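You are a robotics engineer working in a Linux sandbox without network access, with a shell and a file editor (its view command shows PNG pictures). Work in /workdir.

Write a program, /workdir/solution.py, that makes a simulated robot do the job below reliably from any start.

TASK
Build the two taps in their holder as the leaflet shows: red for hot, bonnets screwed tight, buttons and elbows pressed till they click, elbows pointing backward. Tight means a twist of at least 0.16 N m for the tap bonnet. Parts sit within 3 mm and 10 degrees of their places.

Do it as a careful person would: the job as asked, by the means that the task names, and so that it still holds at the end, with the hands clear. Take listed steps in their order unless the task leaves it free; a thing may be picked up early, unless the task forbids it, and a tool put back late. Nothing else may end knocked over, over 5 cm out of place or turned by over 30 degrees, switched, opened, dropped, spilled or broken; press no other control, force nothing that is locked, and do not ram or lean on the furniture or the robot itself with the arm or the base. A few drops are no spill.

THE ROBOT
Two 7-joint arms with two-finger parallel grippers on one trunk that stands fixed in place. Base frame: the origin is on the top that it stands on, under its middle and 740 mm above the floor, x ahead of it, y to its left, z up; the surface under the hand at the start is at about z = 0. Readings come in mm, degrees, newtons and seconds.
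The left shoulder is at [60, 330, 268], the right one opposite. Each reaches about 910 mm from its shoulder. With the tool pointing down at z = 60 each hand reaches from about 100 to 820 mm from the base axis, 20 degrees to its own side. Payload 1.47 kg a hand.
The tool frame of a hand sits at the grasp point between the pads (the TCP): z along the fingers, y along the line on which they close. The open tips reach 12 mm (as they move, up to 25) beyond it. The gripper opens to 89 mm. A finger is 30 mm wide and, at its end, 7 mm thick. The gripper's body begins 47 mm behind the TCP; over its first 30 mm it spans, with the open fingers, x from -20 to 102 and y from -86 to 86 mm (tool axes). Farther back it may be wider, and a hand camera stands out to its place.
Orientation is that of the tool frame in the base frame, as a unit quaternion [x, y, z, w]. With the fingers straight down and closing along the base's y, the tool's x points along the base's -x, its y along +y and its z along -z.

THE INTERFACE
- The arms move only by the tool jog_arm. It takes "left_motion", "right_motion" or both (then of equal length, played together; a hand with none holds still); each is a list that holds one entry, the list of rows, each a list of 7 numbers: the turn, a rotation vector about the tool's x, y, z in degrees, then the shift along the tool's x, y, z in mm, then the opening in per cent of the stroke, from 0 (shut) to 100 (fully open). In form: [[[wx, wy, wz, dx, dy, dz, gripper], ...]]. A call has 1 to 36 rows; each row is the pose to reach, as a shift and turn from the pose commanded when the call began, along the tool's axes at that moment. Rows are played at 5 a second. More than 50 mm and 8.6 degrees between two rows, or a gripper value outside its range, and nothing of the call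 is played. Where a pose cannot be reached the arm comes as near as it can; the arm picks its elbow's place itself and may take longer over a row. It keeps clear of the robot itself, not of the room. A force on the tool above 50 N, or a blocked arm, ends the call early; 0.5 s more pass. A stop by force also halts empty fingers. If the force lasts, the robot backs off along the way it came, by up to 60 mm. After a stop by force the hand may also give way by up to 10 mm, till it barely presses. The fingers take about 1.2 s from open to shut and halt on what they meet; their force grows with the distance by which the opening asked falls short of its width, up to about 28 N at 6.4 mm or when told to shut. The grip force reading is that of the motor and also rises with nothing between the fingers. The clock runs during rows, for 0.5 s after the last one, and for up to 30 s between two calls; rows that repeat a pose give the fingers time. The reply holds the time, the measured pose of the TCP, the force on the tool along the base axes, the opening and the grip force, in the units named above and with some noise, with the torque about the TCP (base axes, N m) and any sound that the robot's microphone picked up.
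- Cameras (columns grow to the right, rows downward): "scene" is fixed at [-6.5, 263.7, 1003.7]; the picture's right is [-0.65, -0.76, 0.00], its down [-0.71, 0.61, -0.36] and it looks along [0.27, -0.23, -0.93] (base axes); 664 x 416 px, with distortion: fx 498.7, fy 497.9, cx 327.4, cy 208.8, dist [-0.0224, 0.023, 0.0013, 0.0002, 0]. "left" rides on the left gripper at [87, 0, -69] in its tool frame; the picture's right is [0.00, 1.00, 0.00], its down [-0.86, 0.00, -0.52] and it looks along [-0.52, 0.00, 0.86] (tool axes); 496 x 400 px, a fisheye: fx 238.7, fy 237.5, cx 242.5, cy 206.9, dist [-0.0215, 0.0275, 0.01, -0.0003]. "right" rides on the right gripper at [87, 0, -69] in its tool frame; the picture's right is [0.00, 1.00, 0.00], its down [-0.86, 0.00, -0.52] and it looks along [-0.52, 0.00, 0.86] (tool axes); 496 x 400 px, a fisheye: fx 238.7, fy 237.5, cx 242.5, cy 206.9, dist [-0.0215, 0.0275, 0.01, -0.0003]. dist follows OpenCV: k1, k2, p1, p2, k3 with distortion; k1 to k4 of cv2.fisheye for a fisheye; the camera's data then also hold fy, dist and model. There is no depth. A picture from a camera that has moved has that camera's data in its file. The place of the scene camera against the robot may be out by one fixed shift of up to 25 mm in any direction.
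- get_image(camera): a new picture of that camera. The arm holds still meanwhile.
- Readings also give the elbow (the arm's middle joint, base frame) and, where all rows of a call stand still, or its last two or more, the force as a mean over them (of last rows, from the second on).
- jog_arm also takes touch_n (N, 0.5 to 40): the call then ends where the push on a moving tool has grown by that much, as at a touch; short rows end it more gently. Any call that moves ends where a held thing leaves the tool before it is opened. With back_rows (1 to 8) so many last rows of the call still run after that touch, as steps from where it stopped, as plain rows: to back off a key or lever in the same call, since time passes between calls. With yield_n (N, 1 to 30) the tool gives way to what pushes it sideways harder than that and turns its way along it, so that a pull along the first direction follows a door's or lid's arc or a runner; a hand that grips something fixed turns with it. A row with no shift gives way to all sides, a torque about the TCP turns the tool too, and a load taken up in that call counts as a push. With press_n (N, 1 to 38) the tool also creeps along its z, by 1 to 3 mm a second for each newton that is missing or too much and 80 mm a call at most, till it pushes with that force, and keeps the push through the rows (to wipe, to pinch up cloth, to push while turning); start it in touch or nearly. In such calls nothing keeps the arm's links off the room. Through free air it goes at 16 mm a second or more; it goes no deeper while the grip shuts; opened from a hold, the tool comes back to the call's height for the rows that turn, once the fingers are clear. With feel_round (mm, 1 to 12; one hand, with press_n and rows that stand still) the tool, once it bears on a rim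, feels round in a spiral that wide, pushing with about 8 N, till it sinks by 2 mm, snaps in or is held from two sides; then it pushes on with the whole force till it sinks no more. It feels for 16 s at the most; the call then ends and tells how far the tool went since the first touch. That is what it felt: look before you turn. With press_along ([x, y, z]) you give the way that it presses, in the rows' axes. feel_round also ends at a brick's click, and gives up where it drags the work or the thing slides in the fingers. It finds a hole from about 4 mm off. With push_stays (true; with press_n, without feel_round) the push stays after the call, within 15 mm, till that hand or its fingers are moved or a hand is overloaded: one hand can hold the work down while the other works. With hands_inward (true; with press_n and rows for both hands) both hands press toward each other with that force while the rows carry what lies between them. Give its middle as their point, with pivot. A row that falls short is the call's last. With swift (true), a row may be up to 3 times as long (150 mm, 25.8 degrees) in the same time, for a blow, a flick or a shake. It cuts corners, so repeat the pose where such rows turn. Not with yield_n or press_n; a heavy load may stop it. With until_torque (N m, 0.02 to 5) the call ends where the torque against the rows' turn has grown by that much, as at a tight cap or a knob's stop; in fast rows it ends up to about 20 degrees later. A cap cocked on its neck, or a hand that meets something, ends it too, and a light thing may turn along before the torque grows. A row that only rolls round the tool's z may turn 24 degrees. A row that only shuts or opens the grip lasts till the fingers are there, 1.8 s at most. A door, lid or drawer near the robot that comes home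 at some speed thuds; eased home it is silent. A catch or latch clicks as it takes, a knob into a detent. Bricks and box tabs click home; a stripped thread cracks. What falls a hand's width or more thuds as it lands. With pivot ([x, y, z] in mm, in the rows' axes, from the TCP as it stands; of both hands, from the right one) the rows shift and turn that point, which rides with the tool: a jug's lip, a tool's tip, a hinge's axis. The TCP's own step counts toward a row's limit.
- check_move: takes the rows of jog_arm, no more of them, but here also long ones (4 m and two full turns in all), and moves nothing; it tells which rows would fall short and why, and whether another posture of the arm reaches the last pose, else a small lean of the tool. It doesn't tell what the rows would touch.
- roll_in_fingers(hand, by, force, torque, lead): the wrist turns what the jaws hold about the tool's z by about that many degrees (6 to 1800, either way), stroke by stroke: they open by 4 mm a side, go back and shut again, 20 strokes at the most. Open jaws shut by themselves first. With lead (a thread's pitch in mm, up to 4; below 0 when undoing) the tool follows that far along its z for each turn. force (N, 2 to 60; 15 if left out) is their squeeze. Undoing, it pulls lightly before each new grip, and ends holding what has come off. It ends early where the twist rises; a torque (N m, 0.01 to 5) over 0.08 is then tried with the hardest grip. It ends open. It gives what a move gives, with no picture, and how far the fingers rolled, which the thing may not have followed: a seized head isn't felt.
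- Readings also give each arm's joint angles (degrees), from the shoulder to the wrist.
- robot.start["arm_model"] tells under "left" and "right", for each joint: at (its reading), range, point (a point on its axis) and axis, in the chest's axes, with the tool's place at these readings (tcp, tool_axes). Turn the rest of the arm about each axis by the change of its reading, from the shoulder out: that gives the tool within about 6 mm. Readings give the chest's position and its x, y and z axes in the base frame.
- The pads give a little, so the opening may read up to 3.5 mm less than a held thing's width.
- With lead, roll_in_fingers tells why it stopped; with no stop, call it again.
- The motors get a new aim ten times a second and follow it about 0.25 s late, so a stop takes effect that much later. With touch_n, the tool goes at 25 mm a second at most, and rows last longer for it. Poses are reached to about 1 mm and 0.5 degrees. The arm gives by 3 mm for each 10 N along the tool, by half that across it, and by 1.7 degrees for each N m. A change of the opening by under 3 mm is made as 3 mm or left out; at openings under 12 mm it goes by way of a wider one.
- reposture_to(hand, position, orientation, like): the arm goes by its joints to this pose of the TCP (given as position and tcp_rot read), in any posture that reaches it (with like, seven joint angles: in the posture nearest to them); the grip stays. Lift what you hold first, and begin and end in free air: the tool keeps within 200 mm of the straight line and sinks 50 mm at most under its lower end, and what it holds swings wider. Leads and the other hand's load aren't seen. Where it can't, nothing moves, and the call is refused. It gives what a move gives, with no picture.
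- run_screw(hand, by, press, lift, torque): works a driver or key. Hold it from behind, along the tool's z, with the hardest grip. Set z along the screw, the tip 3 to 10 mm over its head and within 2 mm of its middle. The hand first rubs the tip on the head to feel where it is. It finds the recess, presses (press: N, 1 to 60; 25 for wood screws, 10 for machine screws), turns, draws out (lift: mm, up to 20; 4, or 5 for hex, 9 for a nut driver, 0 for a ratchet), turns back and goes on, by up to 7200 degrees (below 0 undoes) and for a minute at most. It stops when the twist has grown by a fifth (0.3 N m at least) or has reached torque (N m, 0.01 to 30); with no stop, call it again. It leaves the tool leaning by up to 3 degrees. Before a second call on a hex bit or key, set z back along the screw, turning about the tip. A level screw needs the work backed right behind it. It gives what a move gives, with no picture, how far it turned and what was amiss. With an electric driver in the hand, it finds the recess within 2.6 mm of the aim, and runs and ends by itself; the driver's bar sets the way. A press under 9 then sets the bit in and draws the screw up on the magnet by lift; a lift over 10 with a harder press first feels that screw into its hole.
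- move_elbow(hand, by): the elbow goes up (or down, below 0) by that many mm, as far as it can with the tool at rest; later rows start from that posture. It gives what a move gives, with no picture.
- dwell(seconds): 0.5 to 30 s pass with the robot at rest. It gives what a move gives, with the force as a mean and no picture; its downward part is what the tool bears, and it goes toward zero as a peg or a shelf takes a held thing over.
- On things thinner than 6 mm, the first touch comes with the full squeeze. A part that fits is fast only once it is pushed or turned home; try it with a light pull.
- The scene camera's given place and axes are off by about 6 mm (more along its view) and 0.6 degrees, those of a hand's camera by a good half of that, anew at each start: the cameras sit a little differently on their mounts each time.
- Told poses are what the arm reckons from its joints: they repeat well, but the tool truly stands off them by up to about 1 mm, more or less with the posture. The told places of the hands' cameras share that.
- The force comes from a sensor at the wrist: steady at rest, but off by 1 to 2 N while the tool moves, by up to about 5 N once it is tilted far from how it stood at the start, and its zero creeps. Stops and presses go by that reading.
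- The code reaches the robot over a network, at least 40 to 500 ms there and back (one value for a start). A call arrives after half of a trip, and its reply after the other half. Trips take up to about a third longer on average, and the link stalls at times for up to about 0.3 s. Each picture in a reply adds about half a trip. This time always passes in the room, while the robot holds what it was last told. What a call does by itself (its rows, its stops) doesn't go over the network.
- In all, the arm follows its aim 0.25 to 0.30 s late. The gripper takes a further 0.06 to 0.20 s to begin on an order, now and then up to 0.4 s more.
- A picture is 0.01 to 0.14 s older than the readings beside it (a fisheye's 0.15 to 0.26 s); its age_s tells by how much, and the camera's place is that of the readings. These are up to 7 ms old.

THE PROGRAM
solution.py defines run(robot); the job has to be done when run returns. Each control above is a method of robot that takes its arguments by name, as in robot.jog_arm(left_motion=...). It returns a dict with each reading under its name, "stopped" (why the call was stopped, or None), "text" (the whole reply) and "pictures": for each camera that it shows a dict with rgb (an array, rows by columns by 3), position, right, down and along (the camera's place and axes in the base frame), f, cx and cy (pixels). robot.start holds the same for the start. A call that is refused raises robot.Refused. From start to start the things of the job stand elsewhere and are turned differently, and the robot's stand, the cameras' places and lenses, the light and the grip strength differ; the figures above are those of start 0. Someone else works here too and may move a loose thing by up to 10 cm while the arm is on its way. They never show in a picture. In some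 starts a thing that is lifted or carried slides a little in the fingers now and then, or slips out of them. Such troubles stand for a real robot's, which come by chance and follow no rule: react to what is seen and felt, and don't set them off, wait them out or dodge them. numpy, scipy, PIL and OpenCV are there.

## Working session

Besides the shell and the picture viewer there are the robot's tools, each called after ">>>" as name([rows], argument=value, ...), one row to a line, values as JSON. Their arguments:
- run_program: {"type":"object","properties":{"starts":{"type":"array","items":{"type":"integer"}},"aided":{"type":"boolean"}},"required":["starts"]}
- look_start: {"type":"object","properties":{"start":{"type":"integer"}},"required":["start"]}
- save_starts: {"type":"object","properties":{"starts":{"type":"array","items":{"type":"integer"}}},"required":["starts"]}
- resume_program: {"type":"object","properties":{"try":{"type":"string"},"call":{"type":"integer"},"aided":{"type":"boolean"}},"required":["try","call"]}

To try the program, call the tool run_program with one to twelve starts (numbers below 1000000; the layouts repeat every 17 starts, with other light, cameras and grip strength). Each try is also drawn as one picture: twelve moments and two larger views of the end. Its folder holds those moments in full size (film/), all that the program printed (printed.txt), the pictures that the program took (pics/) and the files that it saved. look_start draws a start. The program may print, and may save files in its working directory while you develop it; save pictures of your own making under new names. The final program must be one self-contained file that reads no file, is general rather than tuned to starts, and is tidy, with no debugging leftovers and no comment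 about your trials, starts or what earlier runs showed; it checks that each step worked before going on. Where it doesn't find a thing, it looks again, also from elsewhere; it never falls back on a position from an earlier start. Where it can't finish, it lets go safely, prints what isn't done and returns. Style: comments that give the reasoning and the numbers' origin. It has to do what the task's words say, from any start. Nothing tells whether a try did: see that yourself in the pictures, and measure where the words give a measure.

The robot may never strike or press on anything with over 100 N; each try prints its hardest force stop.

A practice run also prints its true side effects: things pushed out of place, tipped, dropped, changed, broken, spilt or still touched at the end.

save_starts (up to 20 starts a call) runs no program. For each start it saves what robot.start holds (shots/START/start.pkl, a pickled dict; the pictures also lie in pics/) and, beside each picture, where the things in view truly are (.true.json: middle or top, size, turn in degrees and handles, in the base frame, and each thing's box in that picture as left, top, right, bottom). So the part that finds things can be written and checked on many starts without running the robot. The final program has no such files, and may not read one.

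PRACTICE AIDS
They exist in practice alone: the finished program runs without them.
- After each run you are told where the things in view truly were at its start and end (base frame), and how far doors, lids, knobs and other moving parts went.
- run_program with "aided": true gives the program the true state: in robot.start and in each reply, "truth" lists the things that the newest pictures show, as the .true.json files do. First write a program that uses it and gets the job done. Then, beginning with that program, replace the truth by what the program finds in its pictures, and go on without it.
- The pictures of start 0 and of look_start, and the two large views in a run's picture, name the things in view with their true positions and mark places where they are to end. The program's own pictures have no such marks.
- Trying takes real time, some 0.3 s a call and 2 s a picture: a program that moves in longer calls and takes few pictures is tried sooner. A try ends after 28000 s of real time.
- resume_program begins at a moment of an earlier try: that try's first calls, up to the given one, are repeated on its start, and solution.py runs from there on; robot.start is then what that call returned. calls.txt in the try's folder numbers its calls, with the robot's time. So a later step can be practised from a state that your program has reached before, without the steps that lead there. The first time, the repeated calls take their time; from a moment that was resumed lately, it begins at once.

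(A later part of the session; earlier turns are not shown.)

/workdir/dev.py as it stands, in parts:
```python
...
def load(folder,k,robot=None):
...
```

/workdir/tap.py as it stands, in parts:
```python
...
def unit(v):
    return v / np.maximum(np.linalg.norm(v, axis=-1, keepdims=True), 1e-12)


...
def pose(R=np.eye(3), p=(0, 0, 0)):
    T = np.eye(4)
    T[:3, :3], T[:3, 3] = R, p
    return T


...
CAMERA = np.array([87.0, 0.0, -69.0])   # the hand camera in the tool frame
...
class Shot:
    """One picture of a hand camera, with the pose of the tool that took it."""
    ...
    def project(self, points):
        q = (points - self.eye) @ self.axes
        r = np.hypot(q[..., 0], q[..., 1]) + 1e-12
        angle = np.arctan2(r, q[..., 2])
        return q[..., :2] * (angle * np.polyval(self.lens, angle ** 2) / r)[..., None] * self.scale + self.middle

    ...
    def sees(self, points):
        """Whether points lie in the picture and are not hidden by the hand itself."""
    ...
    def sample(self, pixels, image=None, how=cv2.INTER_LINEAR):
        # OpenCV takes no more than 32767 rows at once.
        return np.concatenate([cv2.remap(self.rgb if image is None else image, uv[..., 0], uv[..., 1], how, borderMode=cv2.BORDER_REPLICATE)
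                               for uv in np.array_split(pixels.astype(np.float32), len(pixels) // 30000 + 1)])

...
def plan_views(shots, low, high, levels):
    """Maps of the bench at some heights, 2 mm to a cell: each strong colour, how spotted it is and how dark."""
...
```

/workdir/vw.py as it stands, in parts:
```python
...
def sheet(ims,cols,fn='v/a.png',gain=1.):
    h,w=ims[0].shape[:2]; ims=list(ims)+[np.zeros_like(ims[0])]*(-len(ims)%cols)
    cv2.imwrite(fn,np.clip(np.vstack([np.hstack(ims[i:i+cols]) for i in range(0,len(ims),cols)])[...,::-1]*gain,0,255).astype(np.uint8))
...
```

```bash
cd /workdir && cat src/75_handling.py src/80_job.py
```

```text
# ---------------------------------------------------------------- handling a part

TOUCH = 4.0   # N; the force reading is off by up to 2 N while the tool moves

# How far apart the tries lie when a part does not go in: about the play that it has there.
PLAY = {"block": 0.7, "seal": 0.8, "plunger": 1.5, "spring": 2.0, "washer": 1.0, "bonnet": 0.9, "button": 0.8, "elbow": 0.6}
# The aim itself, then two rings round it.
TRIES = np.array([np.zeros(3)] + [turn(Z, bearing) @ X * far for far, bearings in (
    (1, (0, 180, 60, 240, 120, 300)), (1.9, (30, 210, 90, 270, 150, 330)), (2.7, (0, 180, 60, 240, 120, 300))) for bearing in bearings])


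def holds(arm, grip):
    """Whether the opening is the part's width; pads and rubber give, so it may read up to 3.5 mm less."""
    return arm.opening == 0 and -3.5 < arm.width - grip.width < 2


def let_go(arm, grip):
    arm.fingers(grip.open)
    arm.move(standing_off(arm.aim), step=10)


def still_there(arm, part):
    """Whether one more picture bears out a part's place; someone may have moved it meanwhile."""
    seen = refine(part, [arm.look()])
    return seen.score > 0.4 * part.score and np.linalg.norm(seen.middle - part.middle) < (4 if part.shape.coils else 2.5)


def pick(arm, grip):
    """Takes a part that the open fingers stand off from."""
    part = grip.part
    stop = arm.move(grip.pick, step=4, touch_n=TOUCH + 1)
    miss = (np.linalg.inv(grip.pick) @ arm.pose)[:3, 3]
    # Close to its own foot the robot ends a move early; the part may still lie between the pads.
    if stop and np.linalg.norm(miss * (1, 2, 1)) > (7 if stop == "fell short" else 2.5):
        arm.move(standing_off(grip.pick), step=10)
        arm.barred.append(grip.pick)
        raise Trouble(f"the fingers did not get to the {part.kind}")
    if stop and stop != "fell short":
        arm.move(shifted(arm.aim, 1.2 * Z))
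    arm.fingers(0)
    if not holds(arm, grip):
        width = arm.width
        let_go(arm, grip)
        arm.barred.append(grip.pick)
        raise Trouble(f"the fingers shut to {width:.1f} mm, which is not the {part.kind}")
    # The fingers centre and square the part between them; along the pads it stays where it was.
    off = np.linalg.inv(arm.pose) @ grip.pick
    grip.held = pose(turn(Y, rotvec(off[:3, :3])[1]), off[:3, 3] * (1, 0, 1)) @ grip.held


def carry(arm, grip, T, room):
    """Takes the held part to a pose in free air."""
    arm.travel(grip.tool_for(T), room, 0.0, placed(grip.held, grip.part.shape.cloud[::7]))
    if not holds(arm, grip):
        raise Trouble(f"the {grip.part.kind} slipped out")


def has_slid(arm, grip):
    """Looks at the held part and, if it has slid in the fingers, corrects the grip.

    One picture gives no depth, so the part is taken to have slid the way its weight pulls.
    """
    shot, part = arm.look(), grip.part
    start, closing = arm.pose @ grip.held, arm.pose[:3, 1]
    down = unit(closing * closing[2] - Z)
    still, slid = (match(part.kind, part.colour, np.array([shifted(start, slide * down) for slide in slides]), [shot], 0, 1)[0]
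                   for slides in (np.arange(-2, 2.1, 0.5), np.arange(2, 12, 0.5)))
    rough = slid if slid.score > still.score + 0.1 else still
    x, agree = np.array([(rough.T - start)[:3, 3] @ down, 0]), rough.score
    if not part.shape.coils:
        finer, agree = adjust(lambda x, _: shifted(rough.T, x[0] * down + x[1] * closing), rough.edges, (3, 0.5), [shot], (3, 2))
        x += finer
    slid = agree > 0.4 and x[0] > 1.8
    if slid:
        grip.held = np.linalg.inv(arm.pose) @ shifted(start, x[0] * down)
    return slid


def put_down(arm, grip, T, room):
    """Sets the held part down on the bench, in a pose that it can rest in."""
    carry(arm, grip, shifted(T, 15 * Z), room)
    if arm.move(grip.tool_for(shifted(T, 0.3 * Z)), step=2, touch_n=TOUCH):
        arm.move(shifted(arm.aim, 1.2 * Z))
    let_go(arm, grip)


def insert(arm, grip, seat, target, entry, room):
    """Lowers the held part on to its seat and lets go.

    seat is the place on the map, target the same as this arm has measured it, and entry the place of
    the stem's loose top, which the part has to find first.
    """
    kind = grip.part.kind
    mouth, rest, highest = SEATS[kind]
    for _ in range(3):
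        seating = best_seating(arm, grip, seat, room, arm.q, slack=1.5)
        if seating is None:
            raise Trouble(f"the {kind} does not fit in as it is held")
        goal = target @ np.linalg.inv(seat) @ seating[1]
        lowest, off = goal[2, 3] - target[2, 3], (entry - target[:3, 3]) * (1, 1, 0)

        def at(height, aside):
            return grip.tool_for(shifted(goal, (height - lowest) * Z + aside))

        carry(arm, grip, shifted(goal, (max(mouth, 96 * (kind == "bonnet")) + 15 - lowest) * Z + off), room)
        if not has_slid(arm, grip):
            break
    for aside in TRIES * PLAY[kind]:
        stop = arm.move(at(mouth + 3, off + aside), step=4, touch_n=TOUCH)
        stop = stop or arm.move(at(max(mouth - 4, lowest), off + aside), at(lowest, aside * (not off.any())), step=1.5, touch_n=TOUCH)
        if not holds(arm, grip):
            raise Trouble(f"the {kind} slipped out")
        height = (arm.pose @ grip.held)[2, 3] - target[2, 3]
        if not stop or height < highest + 1:
            if stop:
                arm.move(shifted(arm.aim, 1.2 * Z))
            let_go(arm, grip)
            return
        arm.move(shifted(arm.aim, max(mouth + 3 - height, 3) * Z), step=4)
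    raise Trouble(f"the {kind} does not go in")


def upright(arms, points, yaws, spins, fingers, room):
    """The arm and the turn in which a hand, fingers down, can stand at a point and turn through the spins.

    points holds the place as each arm reckons it; the arm that is already out has the first call.
    """
    options = []
    for arm in arms:
        for yaw in yaws:
            poses = np.array([pose(tool_axes(yaw + spin), points[arm]) for spin in spins])
            merit, q = merits(arm, poses, max(fingers), room)
            margin = room.elbowroom(placed(poses, finger_points(*fingers)), 1).min()
            if np.isfinite(merit).all() and np.abs(np.diff(q, axis=0)).max(initial=0) < 60:
                options.append((merit.min() + min(margin, 8) / 4 - arm.parked - abs(q[0, 6] - arm.q[6]) / 400, arm, yaw))
    if not options:
        raise Trouble("no hand can stand upright there")
    return max(options, key=lambda option: option[0])[1:]


def press(arm, touch, most, room):
    """Presses with the shut fingertips, which meet the part at the pose touch, till it clicks or bears a force."""
    arm.travel(shifted(touch, 15 * Z), room, 0.0)
    arm.wait()
    zero, heard = arm.force, len(arm.clicks)
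    arm.move(shifted(touch, -2 * Z), step=1.5, touch_n=TOUCH)
    for _ in range(16):
        push = arm.force - zero
        if any(arm.clicks[heard:]) or push[2] > most:
            break
        # Under load the arm also gives sideways, by 0.15 mm a newton; left so, that would tip the block.
        arm.move(shifted(arm.aim, np.r_[0.15 * push[:2], -1.3]))
    arm.move(shifted(arm.aim, 20 * Z), step=5)


# ---------------------------------------------------------------- the job

# The leaflet's steps; all but the first are done for both taps.
STEPS = [("block", "white")] + [(kind, colour) for kind in ("seal", "plunger", "spring", "washer", "bonnet", "button", "elbow")
                                for colour in SIDES]
# How high a part's lower end stands over the holder's foot in the finished tap.
HOME = {"block": 10, "seal": 38, "plunger": 50, "spring": 55, "washer": 69.5, "bonnet": 56, "button": 88, "elbow": 50.3}
COLOURS = {"block": "white", "seal": "orange", "spring": "steel", "washer": "brass", "bonnet": "white"}
TWIST = 0.28   # N m; well over the 0.16 asked for, and under half of what the thread bears


def glints(chamber, shots):
    """Whether grey wire glints over a plunger's coloured disc.

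    Against the chamber's white rim, the grey there spreads by 0.3 to 0.4 with a spring and by 0.1 to 0.2 without.
    """
    spreads = []
    for shot in shots:
        mouth, rim = (shot.project(placed(chamber.T, points)) for points in (tube(8, 56, 56, 0.7), ring(56 * Z, 11, BRIGHT)[:, 0]))
        disc = mouth[np.linalg.norm((shot.at_height(mouth, HOME["spring"]) - chamber.middle)[:, :2], axis=1) < 7.5]
        grey = (shot.rgb / shot.cast).min(2)
        spreads.append(np.ptp(np.percentile(shot.sample(disc[None], grey), (30, 90))) / np.median(shot.sample(rim[None], grey)))
    return np.median(spreads) > 0.22


class Job:
    def __init__(self, robot):
        self.clicks = []
        self.arms = [Arm(robot, side, self.clicks) for side in ("left", "right")]
        for arm, other in (self.arms, self.arms[::-1]):
            arm.other = other
        self.bench = Bench(self.arms)
        # The block and the tops of the stems have play. Where they were last seen is kept in the holder's frame.
        self.block, self.stems = pose(p=PLATE * Z), {}
        self.done = []
        self.doubted = np.zeros(3)   # where a part last seemed to have gone from

    @property
    def arm(self):
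        """The arm that is out."""
        return min(self.arms, key=lambda arm: arm.parked)

    def seat(self, kind, tap, arm=None):
        """The frame under a part's place, level with the holder's foot: on the map, or as an arm finds it."""
        point = np.array([POST * (kind == "elbow"), SPACING * SIDES.get(tap, 0), 50])
        if arm is None or kind == "block":
            return (arm or self.bench).holder @ pose(p=point * (1, 1, 0))
        return arm.holder @ pose(turn(Z, heading(self.block[:3, 0])), placed(self.block, point) * (1, 1, 0))

    def part(self, kind, tap, height, arm=None):
        return Part(kind, COLOURS.get(kind, tap), shifted(self.seat(kind, tap, arm), height * Z))

    def bring(self, kind, tap):
        """Finds a part, takes it to its seat, with a stop on the way if need be, and lets go of it there."""
        bench, seat = self.bench, self.seat(kind, tap)
        for _ in range(3):
            part, best = find(kind, tap, seat, self.arms, bench)
            arm, grip = best.arm, best.grip
            arm.travel(standing_off(grip.pick), bench.room(), grip.open)
            # One picture can mislead: a part that is then found in the same place again is taken.
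            if not still_there(arm, part) and np.linalg.norm(part.middle - self.doubted) > 2:
                self.doubted = part.middle
                raise Trouble("it is no longer where it was seen")
            pick(arm, grip)
            bench.forget(part)
            room = bench.room()
            try:
                if best.stop is None:
                    target = self.seat(kind, tap, arm)
                    entry = placed(arm.holder, self.stems[tap]) if kind in ("spring", "washer", "bonnet") else target[:3, 3]
                    return insert(arm, grip, seat, target, entry, room)
                put_down(arm, grip, best.stop, room)
                bench.loose.append(Part(kind, part.colour, best.stop, 1.0))
            except FAULTS:
                arm.wait()
                if holds(arm, grip):
                    self.set_aside(arm, grip, room)
                    arm.barred.append(grip.pick)
                    raise
                place = (arm.pose @ grip.held)[:3, 3]
                let_go(arm, grip)
                # What is lost over the seat may have fallen into it.
                if np.linalg.norm((place - seat[:3, 3])[:2]) < 20:
                    return
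                bench.missed.append((kind, place))
                raise
        raise Trouble("it cannot be taken to its place")

    def set_aside(self, arm, grip, room):
        """Sets a held part down: where it was, else on a clearing, else straight under the hand."""
        part, lowered = grip.part, on_bench(grip, grip.pick[:3, :3])[0]
        for T in [part.T] + [shifted(lowered, place) for place in self.bench.clearings(room)[:3]] + [None]:
            with contextlib.suppress(NoWay):
                if T is None:
                    arm.move(shifted(arm.aim, -arm.aim[2, 3] * Z), step=4, touch_n=TOUCH)
                    T = arm.pose @ grip.held
                    let_go(arm, grip)
                else:
                    put_down(arm, grip, T, room)
                return self.bench.loose.append(Part(part.kind, part.colour, T, 1.0))

    def look(self, kind, tap):
        """Looks at the block and at a part that should stand on it; gives the part as seen."""
        arm = self.arm
        point = shifted(self.seat(kind, tap), 60 * Z)[:3, 3]
        shots = look_round(arm, self.bench, point, 150, 3, arm.pose[:3, :3])
        if len(shots) < 2:
            arm = arm.other
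            shots = look_round(arm, self.bench, point, 150, 3, tool_axes(heading(point - arm.foot) + 90 * arm.sign))
        part = self.part(kind, tap, SEATS[kind][1], arm)
        if kind in ("bonnet", "button", "elbow"):
            poses = np.array([self.part(kind, tap, height, arm).T @ pose(turn(Z, spin))
                              for height in np.arange(HOME[kind], SEATS[kind][1] + 4, 1.5)
                              for spin in ([0] if part.shape.round else range(0, 360, 8))])
            part = match(kind, part.colour, poses, shots, 1.2, 1.2)[0]
        others = [self.part(*step, HOME[step[0]], arm) for step in self.done if step[0] in ("bonnet", "button", "elbow")]
        block = refine(Part("block", "white", shifted(arm.holder, PLATE * Z)), shots, tilt=0.3, rise=0.3,
                       among=others + [part] * (kind in ("bonnet", "button", "elbow")))
        local = np.linalg.inv(arm.holder) @ block.T
        if block.score > 0.3 and np.linalg.norm(local[:3, 3] - PLATE * Z) < 2.5 and np.linalg.norm(rotvec(local[:3, :3])) < 3:
            self.block = local
        elif kind != "block":
            raise Trouble("the block does not sit in its holder")
        if kind in ("plunger", "spring", "washer"):
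            chamber = Part("chamber", "white", shifted(self.seat(kind, tap, arm), PLATE * Z))
            plunger = refine(self.part("plunger", tap, HOME["plunger"], arm), shots, tilt=2, rise=3,
                             among=[chamber] + [part] * (kind == "washer"))
            self.stems[tap] = placed(np.linalg.inv(arm.holder) @ plunger.T, plunger.shape.height * Z)
            if kind == "spring":
                # A spring that has missed the stem pushes the plunger over.
                return Part(kind, part.colour, part.T, plunger.score > 0.5 and glints(chamber, shots))
            return plunger if kind == "plunger" else refine(part, shots, tilt=3, rise=3, among=[plunger])
        if kind == "seal":
            # Deep in the chamber it shows only by its colour, which must not reach up the wall.
            tints = [(shot, shot.tints(["orange"])[..., 0]) for shot in shots]
            face, mouth = placed(part.T, tube(5, 12, 12, 2)), placed(part.T, tube(9, 28, 28, 1))
            part.score = max(float(shot.sample(shot.project(face)[None], tint).mean()) for shot, tint in tints)
            for shot, tint in tints:
                wall = mouth[np.linalg.norm(shot.at_height(shot.project(mouth), part.T[2, 3] + 12) - face.mean(0), axis=1) > 11.5]
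                if len(wall) > 15:
                    part.score -= float(shot.sample(shot.project(wall)[None], tint).mean())
            return part
        return block if kind == "block" else refine(part, shots, tilt=3, rise=3)

    def sits(self, kind, tap):
        """The part's pose on its seat, if it is seen to stand there, loose or home; else None."""
        part = self.look(kind, tap)
        if kind == "seal" and part.score < 0:
            # It has jammed askew in the mouth, where flat fingertips set it straight.
            self.push(kind, tap, SEATS[kind][0], 6)
            part = self.look(kind, tap)
        off = np.linalg.inv(self.seat(kind, tap, self.arm)) @ part.T
        if (part.score > 0.3 and HOME[kind] - 2.5 < off[2, 3] < SEATS[kind][1] + 3
                and np.hypot(*off[:2, 3]) < 3 and off[2, 2] > 0.99):
            return off
        return None

    def over(self, kind, tap, height):
        return {arm: shifted(self.seat(kind, tap, arm), height * Z)[:3, 3] for arm in self.arms}

    def screw(self, tap, height):
        """Screws a bonnet down a turn at a time; the hand drifts as it rolls, so it is centred again for each."""
        room, width = self.bench.room(), GRIPS["bonnet"][2]
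        points = self.over("bonnet", tap, height + 7 + reach(width))
        arm, yaw = upright(self.arms, points, range(0, 360, 30), (0, -35, -70, -35, 0, 35, 70), (width, width + 10), room)
        at = pose(tool_axes(yaw), points[arm])
        arm.travel(standing_off(at), room, width + 10)
        # The thread's pitch is 2 mm and it is four turns long.
        stop = None
        for turns in range(7):
            if stop or arm.move(shifted(at, max(-2 * turns, HOME["bonnet"] - height) * Z), step=4, touch_n=TOUCH + 2):
                break
            stop = arm.call("roll_in_fingers", hand=arm.side, by=360, force=25, torque=TWIST, lead=2)["stopped"]
            arm.aim = arm.pose
        arm.move(standing_off(arm.aim), step=10)
        return "torque asked for" in (stop or "")

    def aim_elbow(self, tap, spin):
        """Takes a loose elbow by its top, with the nozzle between the fingers, and turns it by spin."""
        room, spins = self.bench.room(), np.linspace(0, spin, int(abs(spin) / 20) + 2)
        # Held this high, the links of the fingers pass over the buttons.
        points = self.over("elbow", tap, 71 + reach(18))
        nozzle = heading(self.bench.holder[:3, 0]) - spin
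        arm, yaw = upright(self.arms, points, (nozzle, nozzle + 180), spins, (18, 28), room)
        at = pose(tool_axes(yaw), points[arm])
        arm.travel(standing_off(at), room, 28)
        if not arm.move(at, step=3, touch_n=TOUCH):
            arm.fingers(0)
            arm.move(*(pose(tool_axes(yaw + spin), points[arm]) for spin in spins[1:]))
            arm.fingers(28)
        arm.move(standing_off(arm.aim), step=10)

    def push(self, kind, tap, top, most):
        """Presses on a part, whose top stands at a height, with no more than a force."""
        points, room = self.over(kind, tap, top + reach(0)), self.bench.room()
        arm, yaw = upright(self.arms, points, range(0, 360, 30), (0,), (0,), room)
        press(arm, pose(tool_axes(yaw), points[arm]), most, room)

    def fit(self, kind, tap):
        """One step of the leaflet: it is worked on, and looked at after each go, till it is seen to be done."""
        name = kind if kind == "block" else f"{tap} tap's {kind}"
        brought, fast, troubles = False, False, []
        for arm in self.arms:
            arm.barred = []
        for _ in range(12):
            try:
                if not brought:
                    self.clicks.clear()
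                    self.bring(kind, tap)
                    self.bench.fitted.append(self.part(kind, tap, SEATS[kind][1]))
                    brought, fast = True, SEATS[kind][1] == HOME[kind]
                T = self.sits(kind, tap)
                if T is None:
                    brought = False
                    self.bench.missed.append((kind, self.bench.fitted.pop().middle))
                    raise Trouble("it is not on its seat")
                spin = -heading((self.block @ T)[:3, 0]) if kind == "elbow" else 0
                if abs(spin) > (7 if fast else 4):
                    # Turning an elbow undoes its catch.
                    fast = False
                    self.aim_elbow(tap, spin)
                elif fast and T[2, 3] < HOME[kind] + (1.5 if kind == "bonnet" else 3):
                    self.bench.fitted[-1] = self.part(kind, tap, HOME[kind])
                    return self.done.append((kind, tap))
                elif kind == "bonnet":
                    fast = self.screw(tap, T[2, 3])
                else:
                    # A button clicks at about 10 N and an elbow at about 22; either stands 1 mm higher till then.
                    self.push(kind, tap, HOME[kind] + SHAPES[kind].height + 1, 24 if kind == "button" else 36)
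                    # The click may also have come earlier, as the part was set on.
                    fast = self.clicks[-1:] == [True]
            except FAULTS as trouble:
                print(f"The {name}: {trouble}.")
                troubles.append(str(trouble))
                if troubles.count(troubles[-1]) > 4:
                    break
        raise Trouble(f"the {name} could not be fitted")

    def clear_hands(self):
        for arm in self.arms:
            # An arm that finds no way to its rest has at least risen clear.
            with contextlib.suppress(Trouble):
                if not arm.parked:
                    arm.park(self.bench.room())


def run(robot):
    job = Job(robot)
    try:
        survey(job.arms, job.bench)
        for step in STEPS:
            job.fit(*step)
        print("Both taps are built.")
    except FAULTS as trouble:
        print(f"Stopped: {trouble}. Not done:", ", ".join(f"{kind} ({tap})" for kind, tap in STEPS[len(job.done):]))
    job.clear_hands()
```

```bash
cd /workdir && cat dev.py && sed -n 1,110p src/20_camera.py && ls runs/039_start318/pics | tail -12 && cat runs/039_start318/pics/$(ls runs/039_start318/pics | grep json | tail -1)
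```

```text
"""Development harness: logs to log.txt, compares with truth, saves state for resuming."""
import sys,pickle,time,copy,traceback,glob,os,functools
import tap
from tap import *
np.set_printoptions(precision=1,suppress=True,linewidth=220)
class G: n=0; t=0; truth=[]; job=None; shots=[]; f=None; reply={}
def log(*a):
    if G.f is None: G.f=open('log.txt','w')
    print(f'{G.n:4d}',*a,file=G.f,flush=True)
class Proxy:
    def __init__(s,r): s._r=r; s.start=r.start; s.Refused=r.Refused
    def __getattr__(s,k):
        f=getattr(s._r,k)
        def call(**kw):
            G.n+=1
            try: r=f(**kw)
            except s.Refused as e: log('REFUSED',k,str(e)[:200]); raise
            G.t=r.get('t',G.t); G.reply=r
            if r.get('truth'): t=r['truth']; G.truth=t.get('things',t) if isinstance(t,dict) else t
            if r.get('stopped') or r.get('heard'):
                side='left' if 'left_motion' in kw or kw.get('hand')=='left' else 'right'
                log('   *',k,(r.get('stopped') or '')[:70],r.get('heard') or '',r.get(side+'_contact_force'))
            return r
        return call
def true(kind,p):
    c=[t for t in G.truth if kind in t['name']]
    return min(c,key=lambda t:np.linalg.norm(np.array(t['centre'])-p)) if c else None
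def centre(part):
    z={'plunger':23,'bonnet':12,'block':28,'elbow':13.5}.get(part.kind,part.shape.middle[2])
    return placed(part.T,np.array([22.5*(part.kind=='block')+8*(part.kind=='elbow'),0,z]))
def vs(part,R=np.eye(3)):
    t=true(part.kind,part.middle)
    return '' if t is None else f"true-est {(np.array(t['centre'])-centre(part))@R} tilt {t['tilt']}/{np.degrees(np.arccos(part.T[2,2].clip(-1,1))):.0f}"
def wrapf(owner,name,after=None,before=None):
    f=getattr(owner,name)
    @functools.wraps(f)
    def g(*a,**k):
        if before: before(*a,**k)
        try: r=f(*a,**k)
        except Exception as e:
            if not getattr(e,'told',0): e.told=1; log('TROUBLE in',name,e if isinstance(e,Trouble) else traceback.format_exc())
            raise
        if after: after(r,*a,**k)
        return r
    setattr(owner,name,g)
lean=lambda T:round(np.degrees(np.arcsin(T[2,0].clip(-1,1))))
def shot_after(r,s,*a):
    m=copy.copy(s); m.rgb=None; m.n=G.n; s.n=G.n; G.shots.append(m)
Part.__getstate__=lambda s:{k:v for k,v in s.__dict__.items() if k!='shape'}
def _set(s,d): s.__dict__.update(d); s.shape=SHAPES[s.kind]
Part.__setstate__=_set
def save(job,kind,tap_):
    k=len(job.done); log(f'==== {k} {kind} {tap_} t{G.t:.0f} cpu{time.process_time():.0f}')
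    b=copy.copy(job.bench); b.fixed=None
    if not os.path.exists('clutter.pkl'): pickle.dump([c.astype(np.float32) for c in b.clutter],open('clutter.pkl','wb'))
    b.clutter=None
    arms=[{a:v for a,v in A.__dict__.items() if a not in('robot','other')} for A in job.arms]
    pickle.dump((G.n,b,arms,{a:v for a,v in job.__dict__.items() if a not in('robot','arms','bench')}),open(f'state{k:02d}.pkl','wb'))
    pickle.dump(G.shots,open('shots.pkl','wb'))
def load(folder,k,robot=None):
    n,b,arms,rest=pickle.load(open(f'{folder}/state{k:02d}.pkl','rb'))
    job=Job.__new__(Job); job.doubted=np.zeros(3); job.__dict__.update(rest); job.robot=robot; job.arms=[]
    for d in arms:
        A=Arm.__new__(Arm); A.__dict__.update(d); A.robot=robot; job.arms.append(A)
    job.arms[0].other,job.arms[1].other=job.arms[::-1]
    job.clicks=[]
    for a in job.arms: a.clicks=job.clicks; a.barred=[]; a.resting=(np.r_[a.body(a.rest_q[None])[0],placed(a.rest,HAND_BALLS[:,:3])][None],np.r_[BODY[:,4],HAND_BALLS[:,3]])
    fresh=Bench(job.arms)
    for a,v in fresh.__dict__.items(): b.__dict__.setdefault(a,v)
    b.fixed=fresh.fixed; b.clutter=[c.astype(float) for c in pickle.load(open(f'{folder}/clutter.pkl','rb'))]; job.bench=b
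    c=b.clutter[0]
    if len(b.clutter)<5:
        m,size,ang=cv2.minAreaRect(c[:,:2].astype(np.float32)); u=turn(Z,ang+90*(size[1]>size[0]))[:2,0]
        b.clutter[0]=c[np.abs((c[:,:2]-m)@u)<215.5]
    return n,job
def shots(folder,a=0,b=10**9):
    out=[]
    files=sorted((f for f in glob.glob(f'{folder}/pics/*.png') if not os.path.basename(f).startswith('000')),key=lambda f:int(os.path.basename(f).split('_')[0]))
    meta=pickle.load(open(f'{folder}/shots.pkl','rb'))
    for s,f in zip(meta,files[len(files)-len(meta):]):
        if a<=s.n<=b:
            s.rgb=cv2.imread(f)[...,::-1].astype(np.float32); out.append(s)
    return out
def hook():
    wrapf(Shot,'__init__',shot_after)
    wrapf(Job,'fit',before=save)
    wrapf(Arm,'reposture',lambda r,A,q:r or log('   repost failed',A.side,A.q.round(),q.round()))
    wrapf(Arm,'travel')
    wrapf(Arm,'move',lambda r,A,*p,**k:r=='fell short' and log('   fell short',A.side,(np.linalg.inv(p[-1])@A.pose)[:3,3],'at',A.pose[:3,3],A.q.round()))
    wrapf(tap,'calibrate',lambda r,arm,sh:log('cal',arm.side,len(sh),arm.mount,arm.holder[:3,3]))
    wrapf(tap,'survey',lambda r,arms,b:log('found',sorted((p.kind[:4]+p.colour[0]) for p in b.loose),[round(float(s.score),2) for s in b.specks if s.score>.2]))
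    wrapf(tap,'look_round',lambda r,arm,b,p,d,c,R:len(r)<c and log(' views',len(r),'of',c))
    wrapf(tap,'inspect',lambda r,arm,b,p,R:log(' inspect',arm.side,p.kind,p.middle,'GONE' if r is None else f'score {r.score:.2f} moved {r.middle-p.middle} {vs(r)}'))
    wrapf(tap,'search',lambda r,arms,b,p:log(' search',p,[(q.kind,q.middle.round()) for q in b.loose]))
    wrapf(tap,'pick',lambda r,arm,g:log(' picked',arm.side,'lean',lean(g.pick),'w',round(g.worth,1),'width',arm.width,'grip at',placed(g.held,np.mean(GRIPS[g.part.kind][:2])*Z)))
    wrapf(tap,'put_down',lambda r,arm,g,T,room:log(' put down',T[:3,3]))
    wrapf(tap,'has_slid',lambda r,arm,g:log(' in hand',r,'w',arm.width,'lean',lean(arm.pose),vs(Part(g.part.kind,g.part.colour,arm.pose@g.held),arm.pose[:3,:3])))
    def at_let(arm,g):
        T=np.linalg.inv(arm.holder)@arm.pose@g.held; log(' let go at',T[:3,3],'F',arm.force,'w',arm.width)
    wrapf(tap,'let_go',before=at_let)
    for n in('insert','carry','find','upright'): wrapf(tap,n)
    wrapf(Job,'sits',lambda r,job,k,t:r is None and log(' NOT SEATED'))
    wrapf(tap,'press',lambda r,arm,T,m,room:log(' press',arm.clicks,arm.force))
    def looked(r,job,kind,tp):
        p=r; H=np.linalg.inv(job.arm.holder); T=None if p is None else H@p.T
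        log(' look',kind,'block',job.block[:3,3],rotvec(job.block[:3,:3]),'part',None if p is None else f'{T[:3,3]} rot {rotvec(T[:3,:3])} score {p.score:.2f} {vs(p)}','stem',job.stems.get(tp) if kind in('plunger','spring','washer') else '')
    wrapf(Job,'look',looked)
    wrapf(Job,'screw',lambda r,job,tp,h:log(' screwed',r))
    wrapf(Job,'aim_elbow',lambda r,job,tp,spin:log(' turned elbow',round(spin)))
def finish():
    log(f'END t{G.t:.0f} cpu{time.process_time():.0f}'); pickle.dump(G.shots,open('shots.pkl','wb'))
def run(robot):
    hook()
    try: tap.run(Proxy(robot))
    except Exception: log(traceback.format_exc()); print('CRASH',traceback.format_exc()[-150:])
    finish()
def resume(robot,folder,k,last=15):
    hook(); robot=Proxy(robot); G.n,job=load('/workdir/runs/'+folder,k,robot)
    try:
        for step in STEPS[k:last]: job.fit(*step)
        print('done')
    except Trouble as e: print('Stopped',e)
    except Exception: log(traceback.format_exc()); print('CRASH',traceback.format_exc()[-150:])
    try: job.clear_hands()
    finally: finish()
# ---------------------------------------------------------------- pictures

CAMERA = np.array([87.0, 0.0, -69.0])   # the hand camera in the tool frame

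# The range of hues (degrees) and the least saturation of each strong colour.
HUES = {"red": (-25, 11, 0.36), "orange": (11, 31, 0.42), "brass": (31, 62, 0.42), "blue": (195, 245, 0.42)}
# The mix of red, green and blue that drops from each colour to anything grey, black or white.
DROPS = {"red": (1, -0.6, -0.4), "orange": (1, -0.2, -0.8), "brass": (0.6, 0.4, -1), "blue": (-0.8, -0.2, 1)}
BRIGHT = np.ones(3) / 3
WHOLE = np.s_[:, :]


class Shot:
    """One picture of a hand camera, with the pose of the tool that took it."""

    def __init__(self, picture, arm):
        self.rgb = picture["rgb"].astype(np.float32)
        self.side, self.tool, self.width = arm.side, arm.pose.copy(), arm.width
        axes = np.array([picture["right"], picture["down"], picture["along"]]).T
        self.told = np.array(picture["position"], float), Rotation.from_matrix(axes).as_matrix()
        self.focal = np.array([picture["f"], picture["fy"]])
        self.middle = np.array([picture["cx"], picture["cy"]])
        self.lens = np.r_[1.0, picture["dist"]][::-1]
        self.mount(arm.mount)
        self.gauge()
        if arm.cast is not None:
            self.cast = arm.cast

    def gauge(self):
        """Bare bench, smooth and nearly grey, fills most of a picture: it shows the colour cast and the grain."""
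        bench = np.s_[:220, 60:-60]
        seen = self.rgb[bench][::4, ::4].reshape(-1, 3) + 1
        self.cast = np.clip(np.median(seen / seen.mean(1, keepdims=True), 0), 0.88, 1.12).astype(np.float32)
        self.grain = float(np.median(np.sum(self.slopes(bench) ** 2, 2))) + 1e-6

    def mount(self, error):
        """Correct the told camera by a shift (mm), a turn (degrees) and a zoom (per cent)."""
        eye, axes = self.told
        self.eye = eye + axes @ error[:3]
        self.axes = axes @ turn(error[3:6], 1)
        self.scale = self.focal * (1 + error[6] / 100)

    def project(self, points):
        q = (points - self.eye) @ self.axes
        r = np.hypot(q[..., 0], q[..., 1]) + 1e-12
        angle = np.arctan2(r, q[..., 2])
        return q[..., :2] * (angle * np.polyval(self.lens, angle ** 2) / r)[..., None] * self.scale + self.middle

    def rays(self, pixels):
        q = (np.asarray(pixels, float) - self.middle) / self.scale
        r = np.linalg.norm(q, axis=-1, keepdims=True) + 1e-12
        angle = r
        for _ in range(6):
            angle = r / np.polyval(self.lens, angle ** 2)
        return np.concatenate([q / r * np.sin(angle), np.cos(angle)], -1) @ self.axes.T

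    def at_height(self, pixels, z):
        ray = self.rays(pixels)
        return self.eye + ray * ((z - self.eye[2]) / np.minimum(ray[..., 2:], -1e-3))

    def holds(self, pixels):
        """Whether pixels lie in the picture and in the fisheye's circle."""
        rows, columns = self.rgb.shape[:2]
        inside = (pixels > 3).all(-1) & (pixels < (columns - 4, rows - 4)).all(-1)
        return inside & (np.linalg.norm(pixels - self.middle, axis=-1) < 1.1 * self.focal[0])

    def sees(self, points):
        """Whether points lie in the picture and are not hidden by the hand itself."""
        seen = self.holds(self.project(points))
        inward = np.linalg.inv(self.tool)
        eye = placed(inward, self.eye)
        ray = np.moveaxis(placed(inward, points) - eye + 1e-9, -1, 0)
        for corners in (*finger_boxes(self.width), *link_boxes(self.width)):
            a, b = ([(corner[k] - eye[k]) / ray[k] for k in range(3)] for corner in corners)
            seen &= np.minimum(a, b).max(0) > np.minimum(np.maximum(a, b).min(0), 0.99)
        return seen

    def trace(self, edges):
        """For edge points in the base frame: their pixels, and the ways along and out of the edge there."""
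        uv, along, out = (self.project(edges[:, 0] + nudge) for nudge in (0, 0.1 * edges[:, 1], 0.1 * edges[:, 2]))
        along = unit(along - uv)
        normal = along[:, ::-1] * (1, -1)
        return uv, along, normal * np.sign(np.sum(normal * (out - uv), 1))[:, None]

    def sample(self, pixels, image=None, how=cv2.INTER_LINEAR):
        # OpenCV takes no more than 32767 rows at once.
        return np.concatenate([cv2.remap(self.rgb if image is None else image, uv[..., 0], uv[..., 1], how, borderMode=cv2.BORDER_REPLICATE)
                               for uv in np.array_split(pixels.astype(np.float32), len(pixels) // 30000 + 1)])

    def light(self, window=WHOLE):
        """The logarithm of the brightness, in which an edge is as strong in shadow as in light."""
        return np.log(self.rgb[window].mean(2) + 25)

    def slopes(self, window=WHOLE):
        return np.dstack(np.gradient(cv2.GaussianBlur(self.light(window), (0, 0), 0.8))[::-1])

    def texture(self, blur, window=WHOLE):
        """The squared slopes round each pixel: two numbers for their direction, at twice its angle, and their sum."""
        u, v = np.moveaxis(self.slopes(window), 2, 0)
        return cv2.GaussianBlur(np.dstack([u * u - v * v, 2 * u * v, u * u + v * v]), (0, 0), blur)

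    def spots(self, blur, window=WHOLE):
        """How much slope there is in all directions at once, as small round things have and straight edges have not."""
        texture = self.texture(blur, window)
        return np.log1p((texture[..., 2] - np.hypot(texture[..., 0], texture[..., 1])) / (2 * self.grain))

    def tints(self, colours, window=WHOLE):
        """From 0 to 1, how surely each pixel has each of the colours, whatever the light on it."""
        smooth = cv2.GaussianBlur(self.rgb[window], (0, 0), 0.7) / self.cast
        hue, saturation, value = np.moveaxis(cv2.cvtColor(smooth, cv2.COLOR_RGB2HSV), 2, 0)
978_right.json
978_right.png
981_right.json
981_right.png
984_right.json
984_right.png
988_right.json
988_right.png
993_right.json
993_right.png
997_right.json
997_right.png
{"position": [345.6, -609.9, 279.3], "right": [0.5475, -0.8369, 0.0001], "down": [-0.7166, -0.4688, 0.5164], "along": [-0.4321, -0.2828, -0.8563], "f": 238.7, "cx": 242.5, "cy": 206.9, "fy": 237.5, "dist": [-0.0215, 0.0275, 0.01, -0.0003], "model": "fisheye", "age_s": 0.167}
```

```bash
cd /workdir && cat src/25_hand.py | sed -n 1,140p; cat mp.py
```

```text
# ---------------------------------------------------------------- the hand and the room

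PAD = 15.0   # half the width of a finger


def box(low, high, step):
    """Points on the faces of a box."""
    axes = [np.linspace(a, b, int(np.ceil(abs(b - a) / step)) + 1) for a, b in zip(low, high)]
    points = np.stack(np.meshgrid(*axes), -1).reshape(-1, 3)
    return points[(np.isclose(points, low) | np.isclose(points, high)).any(1)]


def tube(radius, low, high, step, middle=(0, 0)):
    """Points on the wall and the ends of an upright cylinder."""
    angle = np.linspace(0, 2 * np.pi, int(2 * np.pi * radius / step) + 6, endpoint=False)
    circle = np.c_[np.cos(angle), np.sin(angle), np.zeros(len(angle))]
    rings = [(radius, z) for z in np.linspace(low, high, int((high - low) / step) + 2)]
    rings += [(r, z) for r in np.arange(0, radius, step) for z in (low, high)]
    return np.concatenate([circle * r + (*middle, z) for r, z in rings])


def reach(width):
    """How far the fingertips stand beyond the TCP; they swing on an arc as they open."""
    return float(np.interp(width, (0, 8, 27, 36, 52.7, 70.7, 88.7), (24.4, 25.1, 25.1, 24.5, 22.4, 18.3, 12.4)))


def finger_boxes(width):
    gap, tip = width / 2, reach(width)
    boxes = np.array([((-PAD, gap, tip - 40), (PAD, gap + 7, tip)), ((-12, gap + 7, tip - 40), (12, gap + 14, tip - 7))])
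    return np.r_[boxes, boxes * (1, -1, 1)]


def finger_points(*widths):
    """Points on the ends and the narrow sides of the fingers; only those can be the lowest."""
    clouds = []
    for corners in np.concatenate([finger_boxes(width) for width in widths]):
        cloud = box(*corners, 3.5)
        clouds.append(cloud[(cloud[:, 2] == corners[1, 2]) | (np.abs(cloud[:, 0]) == corners[1, 0])])
    return np.concatenate(clouds)


def link_boxes(width):
    """The links that carry the fingers, and the gripper's body."""
    gap, tip = width / 2, reach(width)
    links = np.array([((-15, gap, tip - 55), (15, gap + 23, tip - 39)), ((-15, gap + 20, tip - 65), (15, gap + 36, tip - 45)),
                      ((-15, 40, -75), (15, min(gap + 49, 86), tip - 52))])
    return np.r_[links, links * (1, -1, 1), [((-32, -54, -150), (32, 54, -47))]]


def hand_points(width):
    """The hand behind the fingers, with the camera, its bracket and the box opposite."""
    rest = [((32, -12, -120), (76, 12, -80)), ((72, -20, -100), (112, 20, -55)), ((-58, -18, -120), (-32, 18, -72))]
    return np.concatenate([box(*corners, 14) for corners in (*link_boxes(width), *rest)])


def envelope(width, load=None):
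    """All that rides with the tool while the fingers are no wider open than width."""
    points = np.r_[box((-PAD, -width / 2 - 14, 0), (PAD, width / 2 + 14, 25), 12), hand_points(width)]
    return points if load is None else np.r_[points, load]


class Room:
    """How high things stand on the bench, by the square millimetre, and the same grown sideways.

    loose_top is the height that clears any loose part, wherever someone may have moved it.
    """

    CORNER, SIZE = (-250, -1000), (1100, 2000)
    MARGINS = (1, 2, 3, 5, 8, 14, 25)

    def __init__(self, clouds, loose_top):
        self.loose_top = loose_top
        points, heights = np.concatenate(clouds), np.zeros(self.SIZE, np.float32)
        np.maximum.at(heights.reshape(-1), self.cells(points), points[:, 2].astype(np.float32))
        self.grown = {}
        for margin in range(1, self.MARGINS[-1] + 1):
            # Squares and crosses in turn grow a point into an octagon.
            shape = cv2.MORPH_RECT if margin % 2 else cv2.MORPH_CROSS
            heights = cv2.dilate(heights, cv2.getStructuringElement(shape, (3, 3)))
            if margin in self.MARGINS:
                self.grown[margin] = heights

    def cells(self, points):
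        i, j = ((points[..., k] + (0.5 - self.CORNER[k])).astype(np.int32).clip(0, self.SIZE[k] - 1) for k in (0, 1))
        return i * self.SIZE[1] + j

    def headroom(self, points, margin):
        """For each set of points, the least height above what stands within the margin of them."""
        return (points[..., 2] - self.grown[margin].take(self.cells(points))).min(-1)

    def headrooms(self, points):
        """The same for all margins, along the last axis."""
        cells = self.cells(points)
        return np.stack([(points[..., 2] - heights.take(cells)).min(-1) for heights in self.grown.values()], -1)

    def widest(self, headrooms, above):
        """The widest margin that leaves that much headroom."""
        return ((headrooms > above) * self.MARGINS).max(-1)

    def elbowroom(self, points, above):
        return self.widest(self.headrooms(points), above)
from dev import *
from vw import *
def mapim(room,c,half,n=400,top=150):
    h=room.grown[1]; i,j=int(c[0]-Room.CORNER[0]),int(c[1]-Room.CORNER[1])
    h=np.pad(h,300)[i+300-half:i+300+half,j+300-half:j+300+half][::-1,::-1]
    im=cv2.applyColorMap(np.clip(np.sqrt(h/top)*255,0,255).astype(np.uint8),cv2.COLORMAP_TURBO)[...,::-1]
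    return cv2.resize(im,(n,n),interpolation=cv2.INTER_NEAREST).astype(np.float32)
def near(S,c,k,half,n=400):
    S=sorted([s for s in S if s.sees(np.array([c]))[0]],key=lambda s:np.linalg.norm(s.eye-c))[:k]
    return [label(vcrop(s,c,half,n,up=X),f'{s.n} {s.eye.round()}') for s in S]
```

```bash
cd /workdir && cat > rawshots.py <<'EOF'
from dev import *
from vw import *
import json,types
def raw(folder,a=0,b=10**9,width=0.0):
    out=[]
    for f in sorted(glob.glob(f'{folder}/pics/*.json'),key=lambda f:int(os.path.basename(f).split('_')[0])):
        n=int(os.path.basename(f).split('_')[0]); side=os.path.basename(f).split('_')[1][:-5]
        if side=='scene' or 'true' in f or not a<=n<=b: continue
        p=json.load(open(f)); p['rgb']=cv2.imread(f[:-4]+'png')[...,::-1]
        C=np.array([[0,1,0],[-0.857,0,-0.515],[-0.515,0,0.857]]).T
        R=Rotation.from_matrix(np.array([p['right'],p['down'],p['along']]).T@C.T).as_matrix()
        arm=types.SimpleNamespace(side=side,pose=pose(R,np.array(p['position'])-R@CAMERA),width=width,mount=np.zeros(7),cast=None)
        s=Shot(p,arm); s.n=n; out.append(s)
    return out
EOF
cat > t318.py <<'EOF'
from rawshots import *
S=raw('runs/039_start318',250,560)
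for s in S: print(s.n,s.side[0],s.tool[:3,3].round(),end=' | ')
EOF
python3 t318.py | fold -w 220; sed -n 395,470p runs/039_start318/calls.txt | tr '\n' ';'; cat vw.py | head -30
```

```text
251 l [248.  68. 142.] | 256 l [303.  68. 131.] | 260 l [262. 193.  92.] | 264 l [339. 313. 103.] | 269 l [315. 224.  92.] | 272 l [330. 237. 120.] | 277 l [363. 228.  66.] | 291 l [247.  23. 112.] | 302 l [160.  78. 131
.] | 306 l [211. 102. 142.] | 311 l [262. 126. 131.] | 316 l [298. 361. 123.] | 325 l [225. 329. 112.] | 329 l [182. 413. 161.] | 332 l [266. 260.  94.] | 340 r [296. 342. 123.] | 343 r [256. 320.  98.] | 346 r [259. 231
. 139.] | 349 r [257. 270. 120.] | 357 r [192. 355.  59.] | 379 r [ 504. -105.  173.] | 382 r [ 427. -163.  191.] | 385 r [ 349. -221.  172.] | 389 r [243. -83. 172.] | 392 r [321. -24. 191.] | 395 r [399.  34. 172.] | 3
99 l [326.  46. 210.] | 402 l [383. 113. 210.] | 405 l [423. 191. 210.] | 409 l [446. 276. 210.] | 412 l [447. 364. 210.] | 415 l [430. 451. 211.] | 420 l [394. 531. 210.] | 426 l [340. 601. 211.] | 431 l [ 32. 599. 210.
] | 434 l [117. 594. 211.] | 437 l [196. 564. 210.] | 440 l [260. 511. 210.] | 443 l [306. 440. 211.] | 446 l [328. 359. 210.] | 449 l [323. 274. 210.] | 452 l [292. 196. 210.] | 455 l [239. 130. 210.] | 459 l [169.  84.
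 210.] | 463 r [326. -45. 210.] | 466 r [ 383. -111.  210.] | 469 r [ 424. -190.  210.] | 472 r [ 446. -276.  211.] | 475 r [ 448. -364.  210.] | 478 r [ 430. -450.  210.] | 482 r [ 394. -531.  210.] | 488 r [ 340. -601.
  210.] | 492 r [ 272. -657.  211.] | 495 r [  32. -599.  210.] | 498 r [ 116. -594.  211.] | 501 r [ 196. -564.  211.] | 504 r [ 261. -510.  210.] | 507 r [ 307. -439.  210.] | 511 r [ 329. -358.  210.] | 514 r [ 324. -
274.  210.] | 517 r [ 294. -195.  210.] | 520 r [ 241. -129.  210.] | 523 r [170. -84. 210.] | 527 l [326.  46. 210.] | 530 l [383. 113. 211.] | 533 l [424. 191. 211.] | 537 l [446. 276. 210.] | 540 l [448. 365. 210.] | 
543 l [430. 451. 210.] | 548 l [394. 532. 210.] | 554 l [340. 602. 210.] | 558 l [ 32. 599. 210.] | 395 680.8 s reposture_to;396 682.3 s dwell;397 682.7 s get_image;398 684.5 s reposture_to;399 685.9 s dwell;400 686.4 s get_image;401 688.2 s reposture_to;402 689.6 s dwell;403 690.1 s get_image;404 692.0 s reposture_to;405 693.4 s dwell;406 693.9 s get_image;407 698.9 s reposture_to;408 702.0 s reposture_to;409 703.4 s dwell;410 703.9 s get_image;411 706.4 s reposture_to;412 707.9 s dwell;413 708.3 s get_image;414 710.0 s reposture_to;415 711.5 s dwell;416 711.9 s get_image;417 713.6 s reposture_to;418 715.1 s dwell;419 715.5 s get_image;420 717.4 s reposture_to;421 718.9 s dwell;422 719.3 s get_image;423 721.0 s reposture_to;424 722.5 s dwell;425 723.0 s get_image;426 725.4 s reposture_to;427 728.0 s jog_arm;428 729.5 s dwell;429 730.0 s get_image;430 732.0 s jog_arm;431 733.6 s reposture_to;432 735.0 s reposture_to;433 736.5 s dwell;434 737.0 s get_image;435 739.5 s reposture_to;436 741.8 s reposture_to;437 743.3 s dwell;438 743.7 s get_image;439 748.7 s reposture_to;440 750.1 s dwell;441 750.6 s get_image;442 752.4 s reposture_to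;443 753.8 s dwell;444 754.3 s get_image;445 756.1 s reposture_to;446 757.5 s dwell;447 758.0 s get_image;448 759.8 s reposture_to;449 761.2 s dwell;450 761.7 s get_image;451 763.5 s reposture_to;452 765.0 s dwell;453 765.5 s get_image;454 767.3 s reposture_to;455 768.8 s dwell;456 769.2 s get_image;457 771.1 s reposture_to;458 772.5 s dwell;459 773.0 s get_image;460 774.7 s reposture_to;461 776.2 s dwell;462 776.7 s get_image;463 778.4 s reposture_to;464 779.9 s dwell;465 780.4 s get_image;466 782.2 s reposture_to;467 783.7 s dwell;468 784.2 s get_image;469 796.2 s reposture_to;470 799.2 s reposture_to;from tap import *
import pickle,glob,sys
def ld(f):
    s=pickle.load(open(f,'rb')); s.rgb=s.rgb.astype(np.float32); s.gauge(); return s
def vcrop(s,c,half,n=300,up=None):
    c=np.asarray(c,float); a=unit(c-s.eye)
    if up is None: up=-s.axes[:,1]
    r=unit(np.cross(a,up)); d=np.cross(a,r)
    g=np.linspace(-half,half,n); P=c+g[None,:,None]*r+g[:,None,None]*d
    return s.sample(s.project(P),how=cv2.INTER_CUBIC)
def sheet(ims,cols,fn='v/a.png',gain=1.):
    h,w=ims[0].shape[:2]; ims=list(ims)+[np.zeros_like(ims[0])]*(-len(ims)%cols)
    cv2.imwrite(fn,np.clip(np.vstack([np.hstack(ims[i:i+cols]) for i in range(0,len(ims),cols)])[...,::-1]*gain,0,255).astype(np.uint8))
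def label(im,t):
    im=np.ascontiguousarray(im); cv2.putText(im,t,(3,14),0,0.45,(255,255,0),1); return im
if __name__=='__main__':
    fs=[f for a in sys.argv[2:] for f in sorted(glob.glob(a))]
    ims=[label(vcrop(s:=ld(f),placed(s.tool,np.array([0,0,30.])),float(sys.argv[1])),f.split('/')[-1][:-4]) for f in fs]
    sheet(ims,4,gain=1.4)
```

```bash
cd /workdir && cat > t318.py <<'EOF'
from rawshots import *
S=raw('runs/039_start318',399,523)
grid,maps=plan_views(S,np.array([-150,-700.]),np.array([700,700.]),(7,20))
seen=maps['seen']
# ortho picture
tot=np.zeros(grid.shape,np.float32); W=np.zeros(grid.shape[:2],np.float32)
for s in S:
    w=(s.sees(grid)*np.clip(unit(s.eye-grid)[...,2]-0.6,0,1)).astype(np.float32)**4
    tot+=w[...,None]*s.sample(s.project(grid)); W+=w
im=tot/(W[...,None]+1e-9)
cov=cv2.applyColorMap(np.clip(seen*255,0,255).astype(np.uint8),cv2.COLORMAP_TURBO)[...,::-1].astype(np.float32)
cov[ndimage.binary_erosion(seen>0.2,iterations=8)==0]*=0.3
cov[maps['orange'].max(0)>0.5]=255
sheet([cv2.resize(a[::-1,::-1],None,fx=1.4,fy=1.4) for a in (im*1.5,cov)],1)
i,j=(-35+150)//2,(-416+700)//2
print(seen[i,j],maps['orange'][:,i-6:i+7,j-6:j+7].max((1,2)))
EOF
python3 t318.py
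```

```text
0.71208185 [1.  0.9]
```

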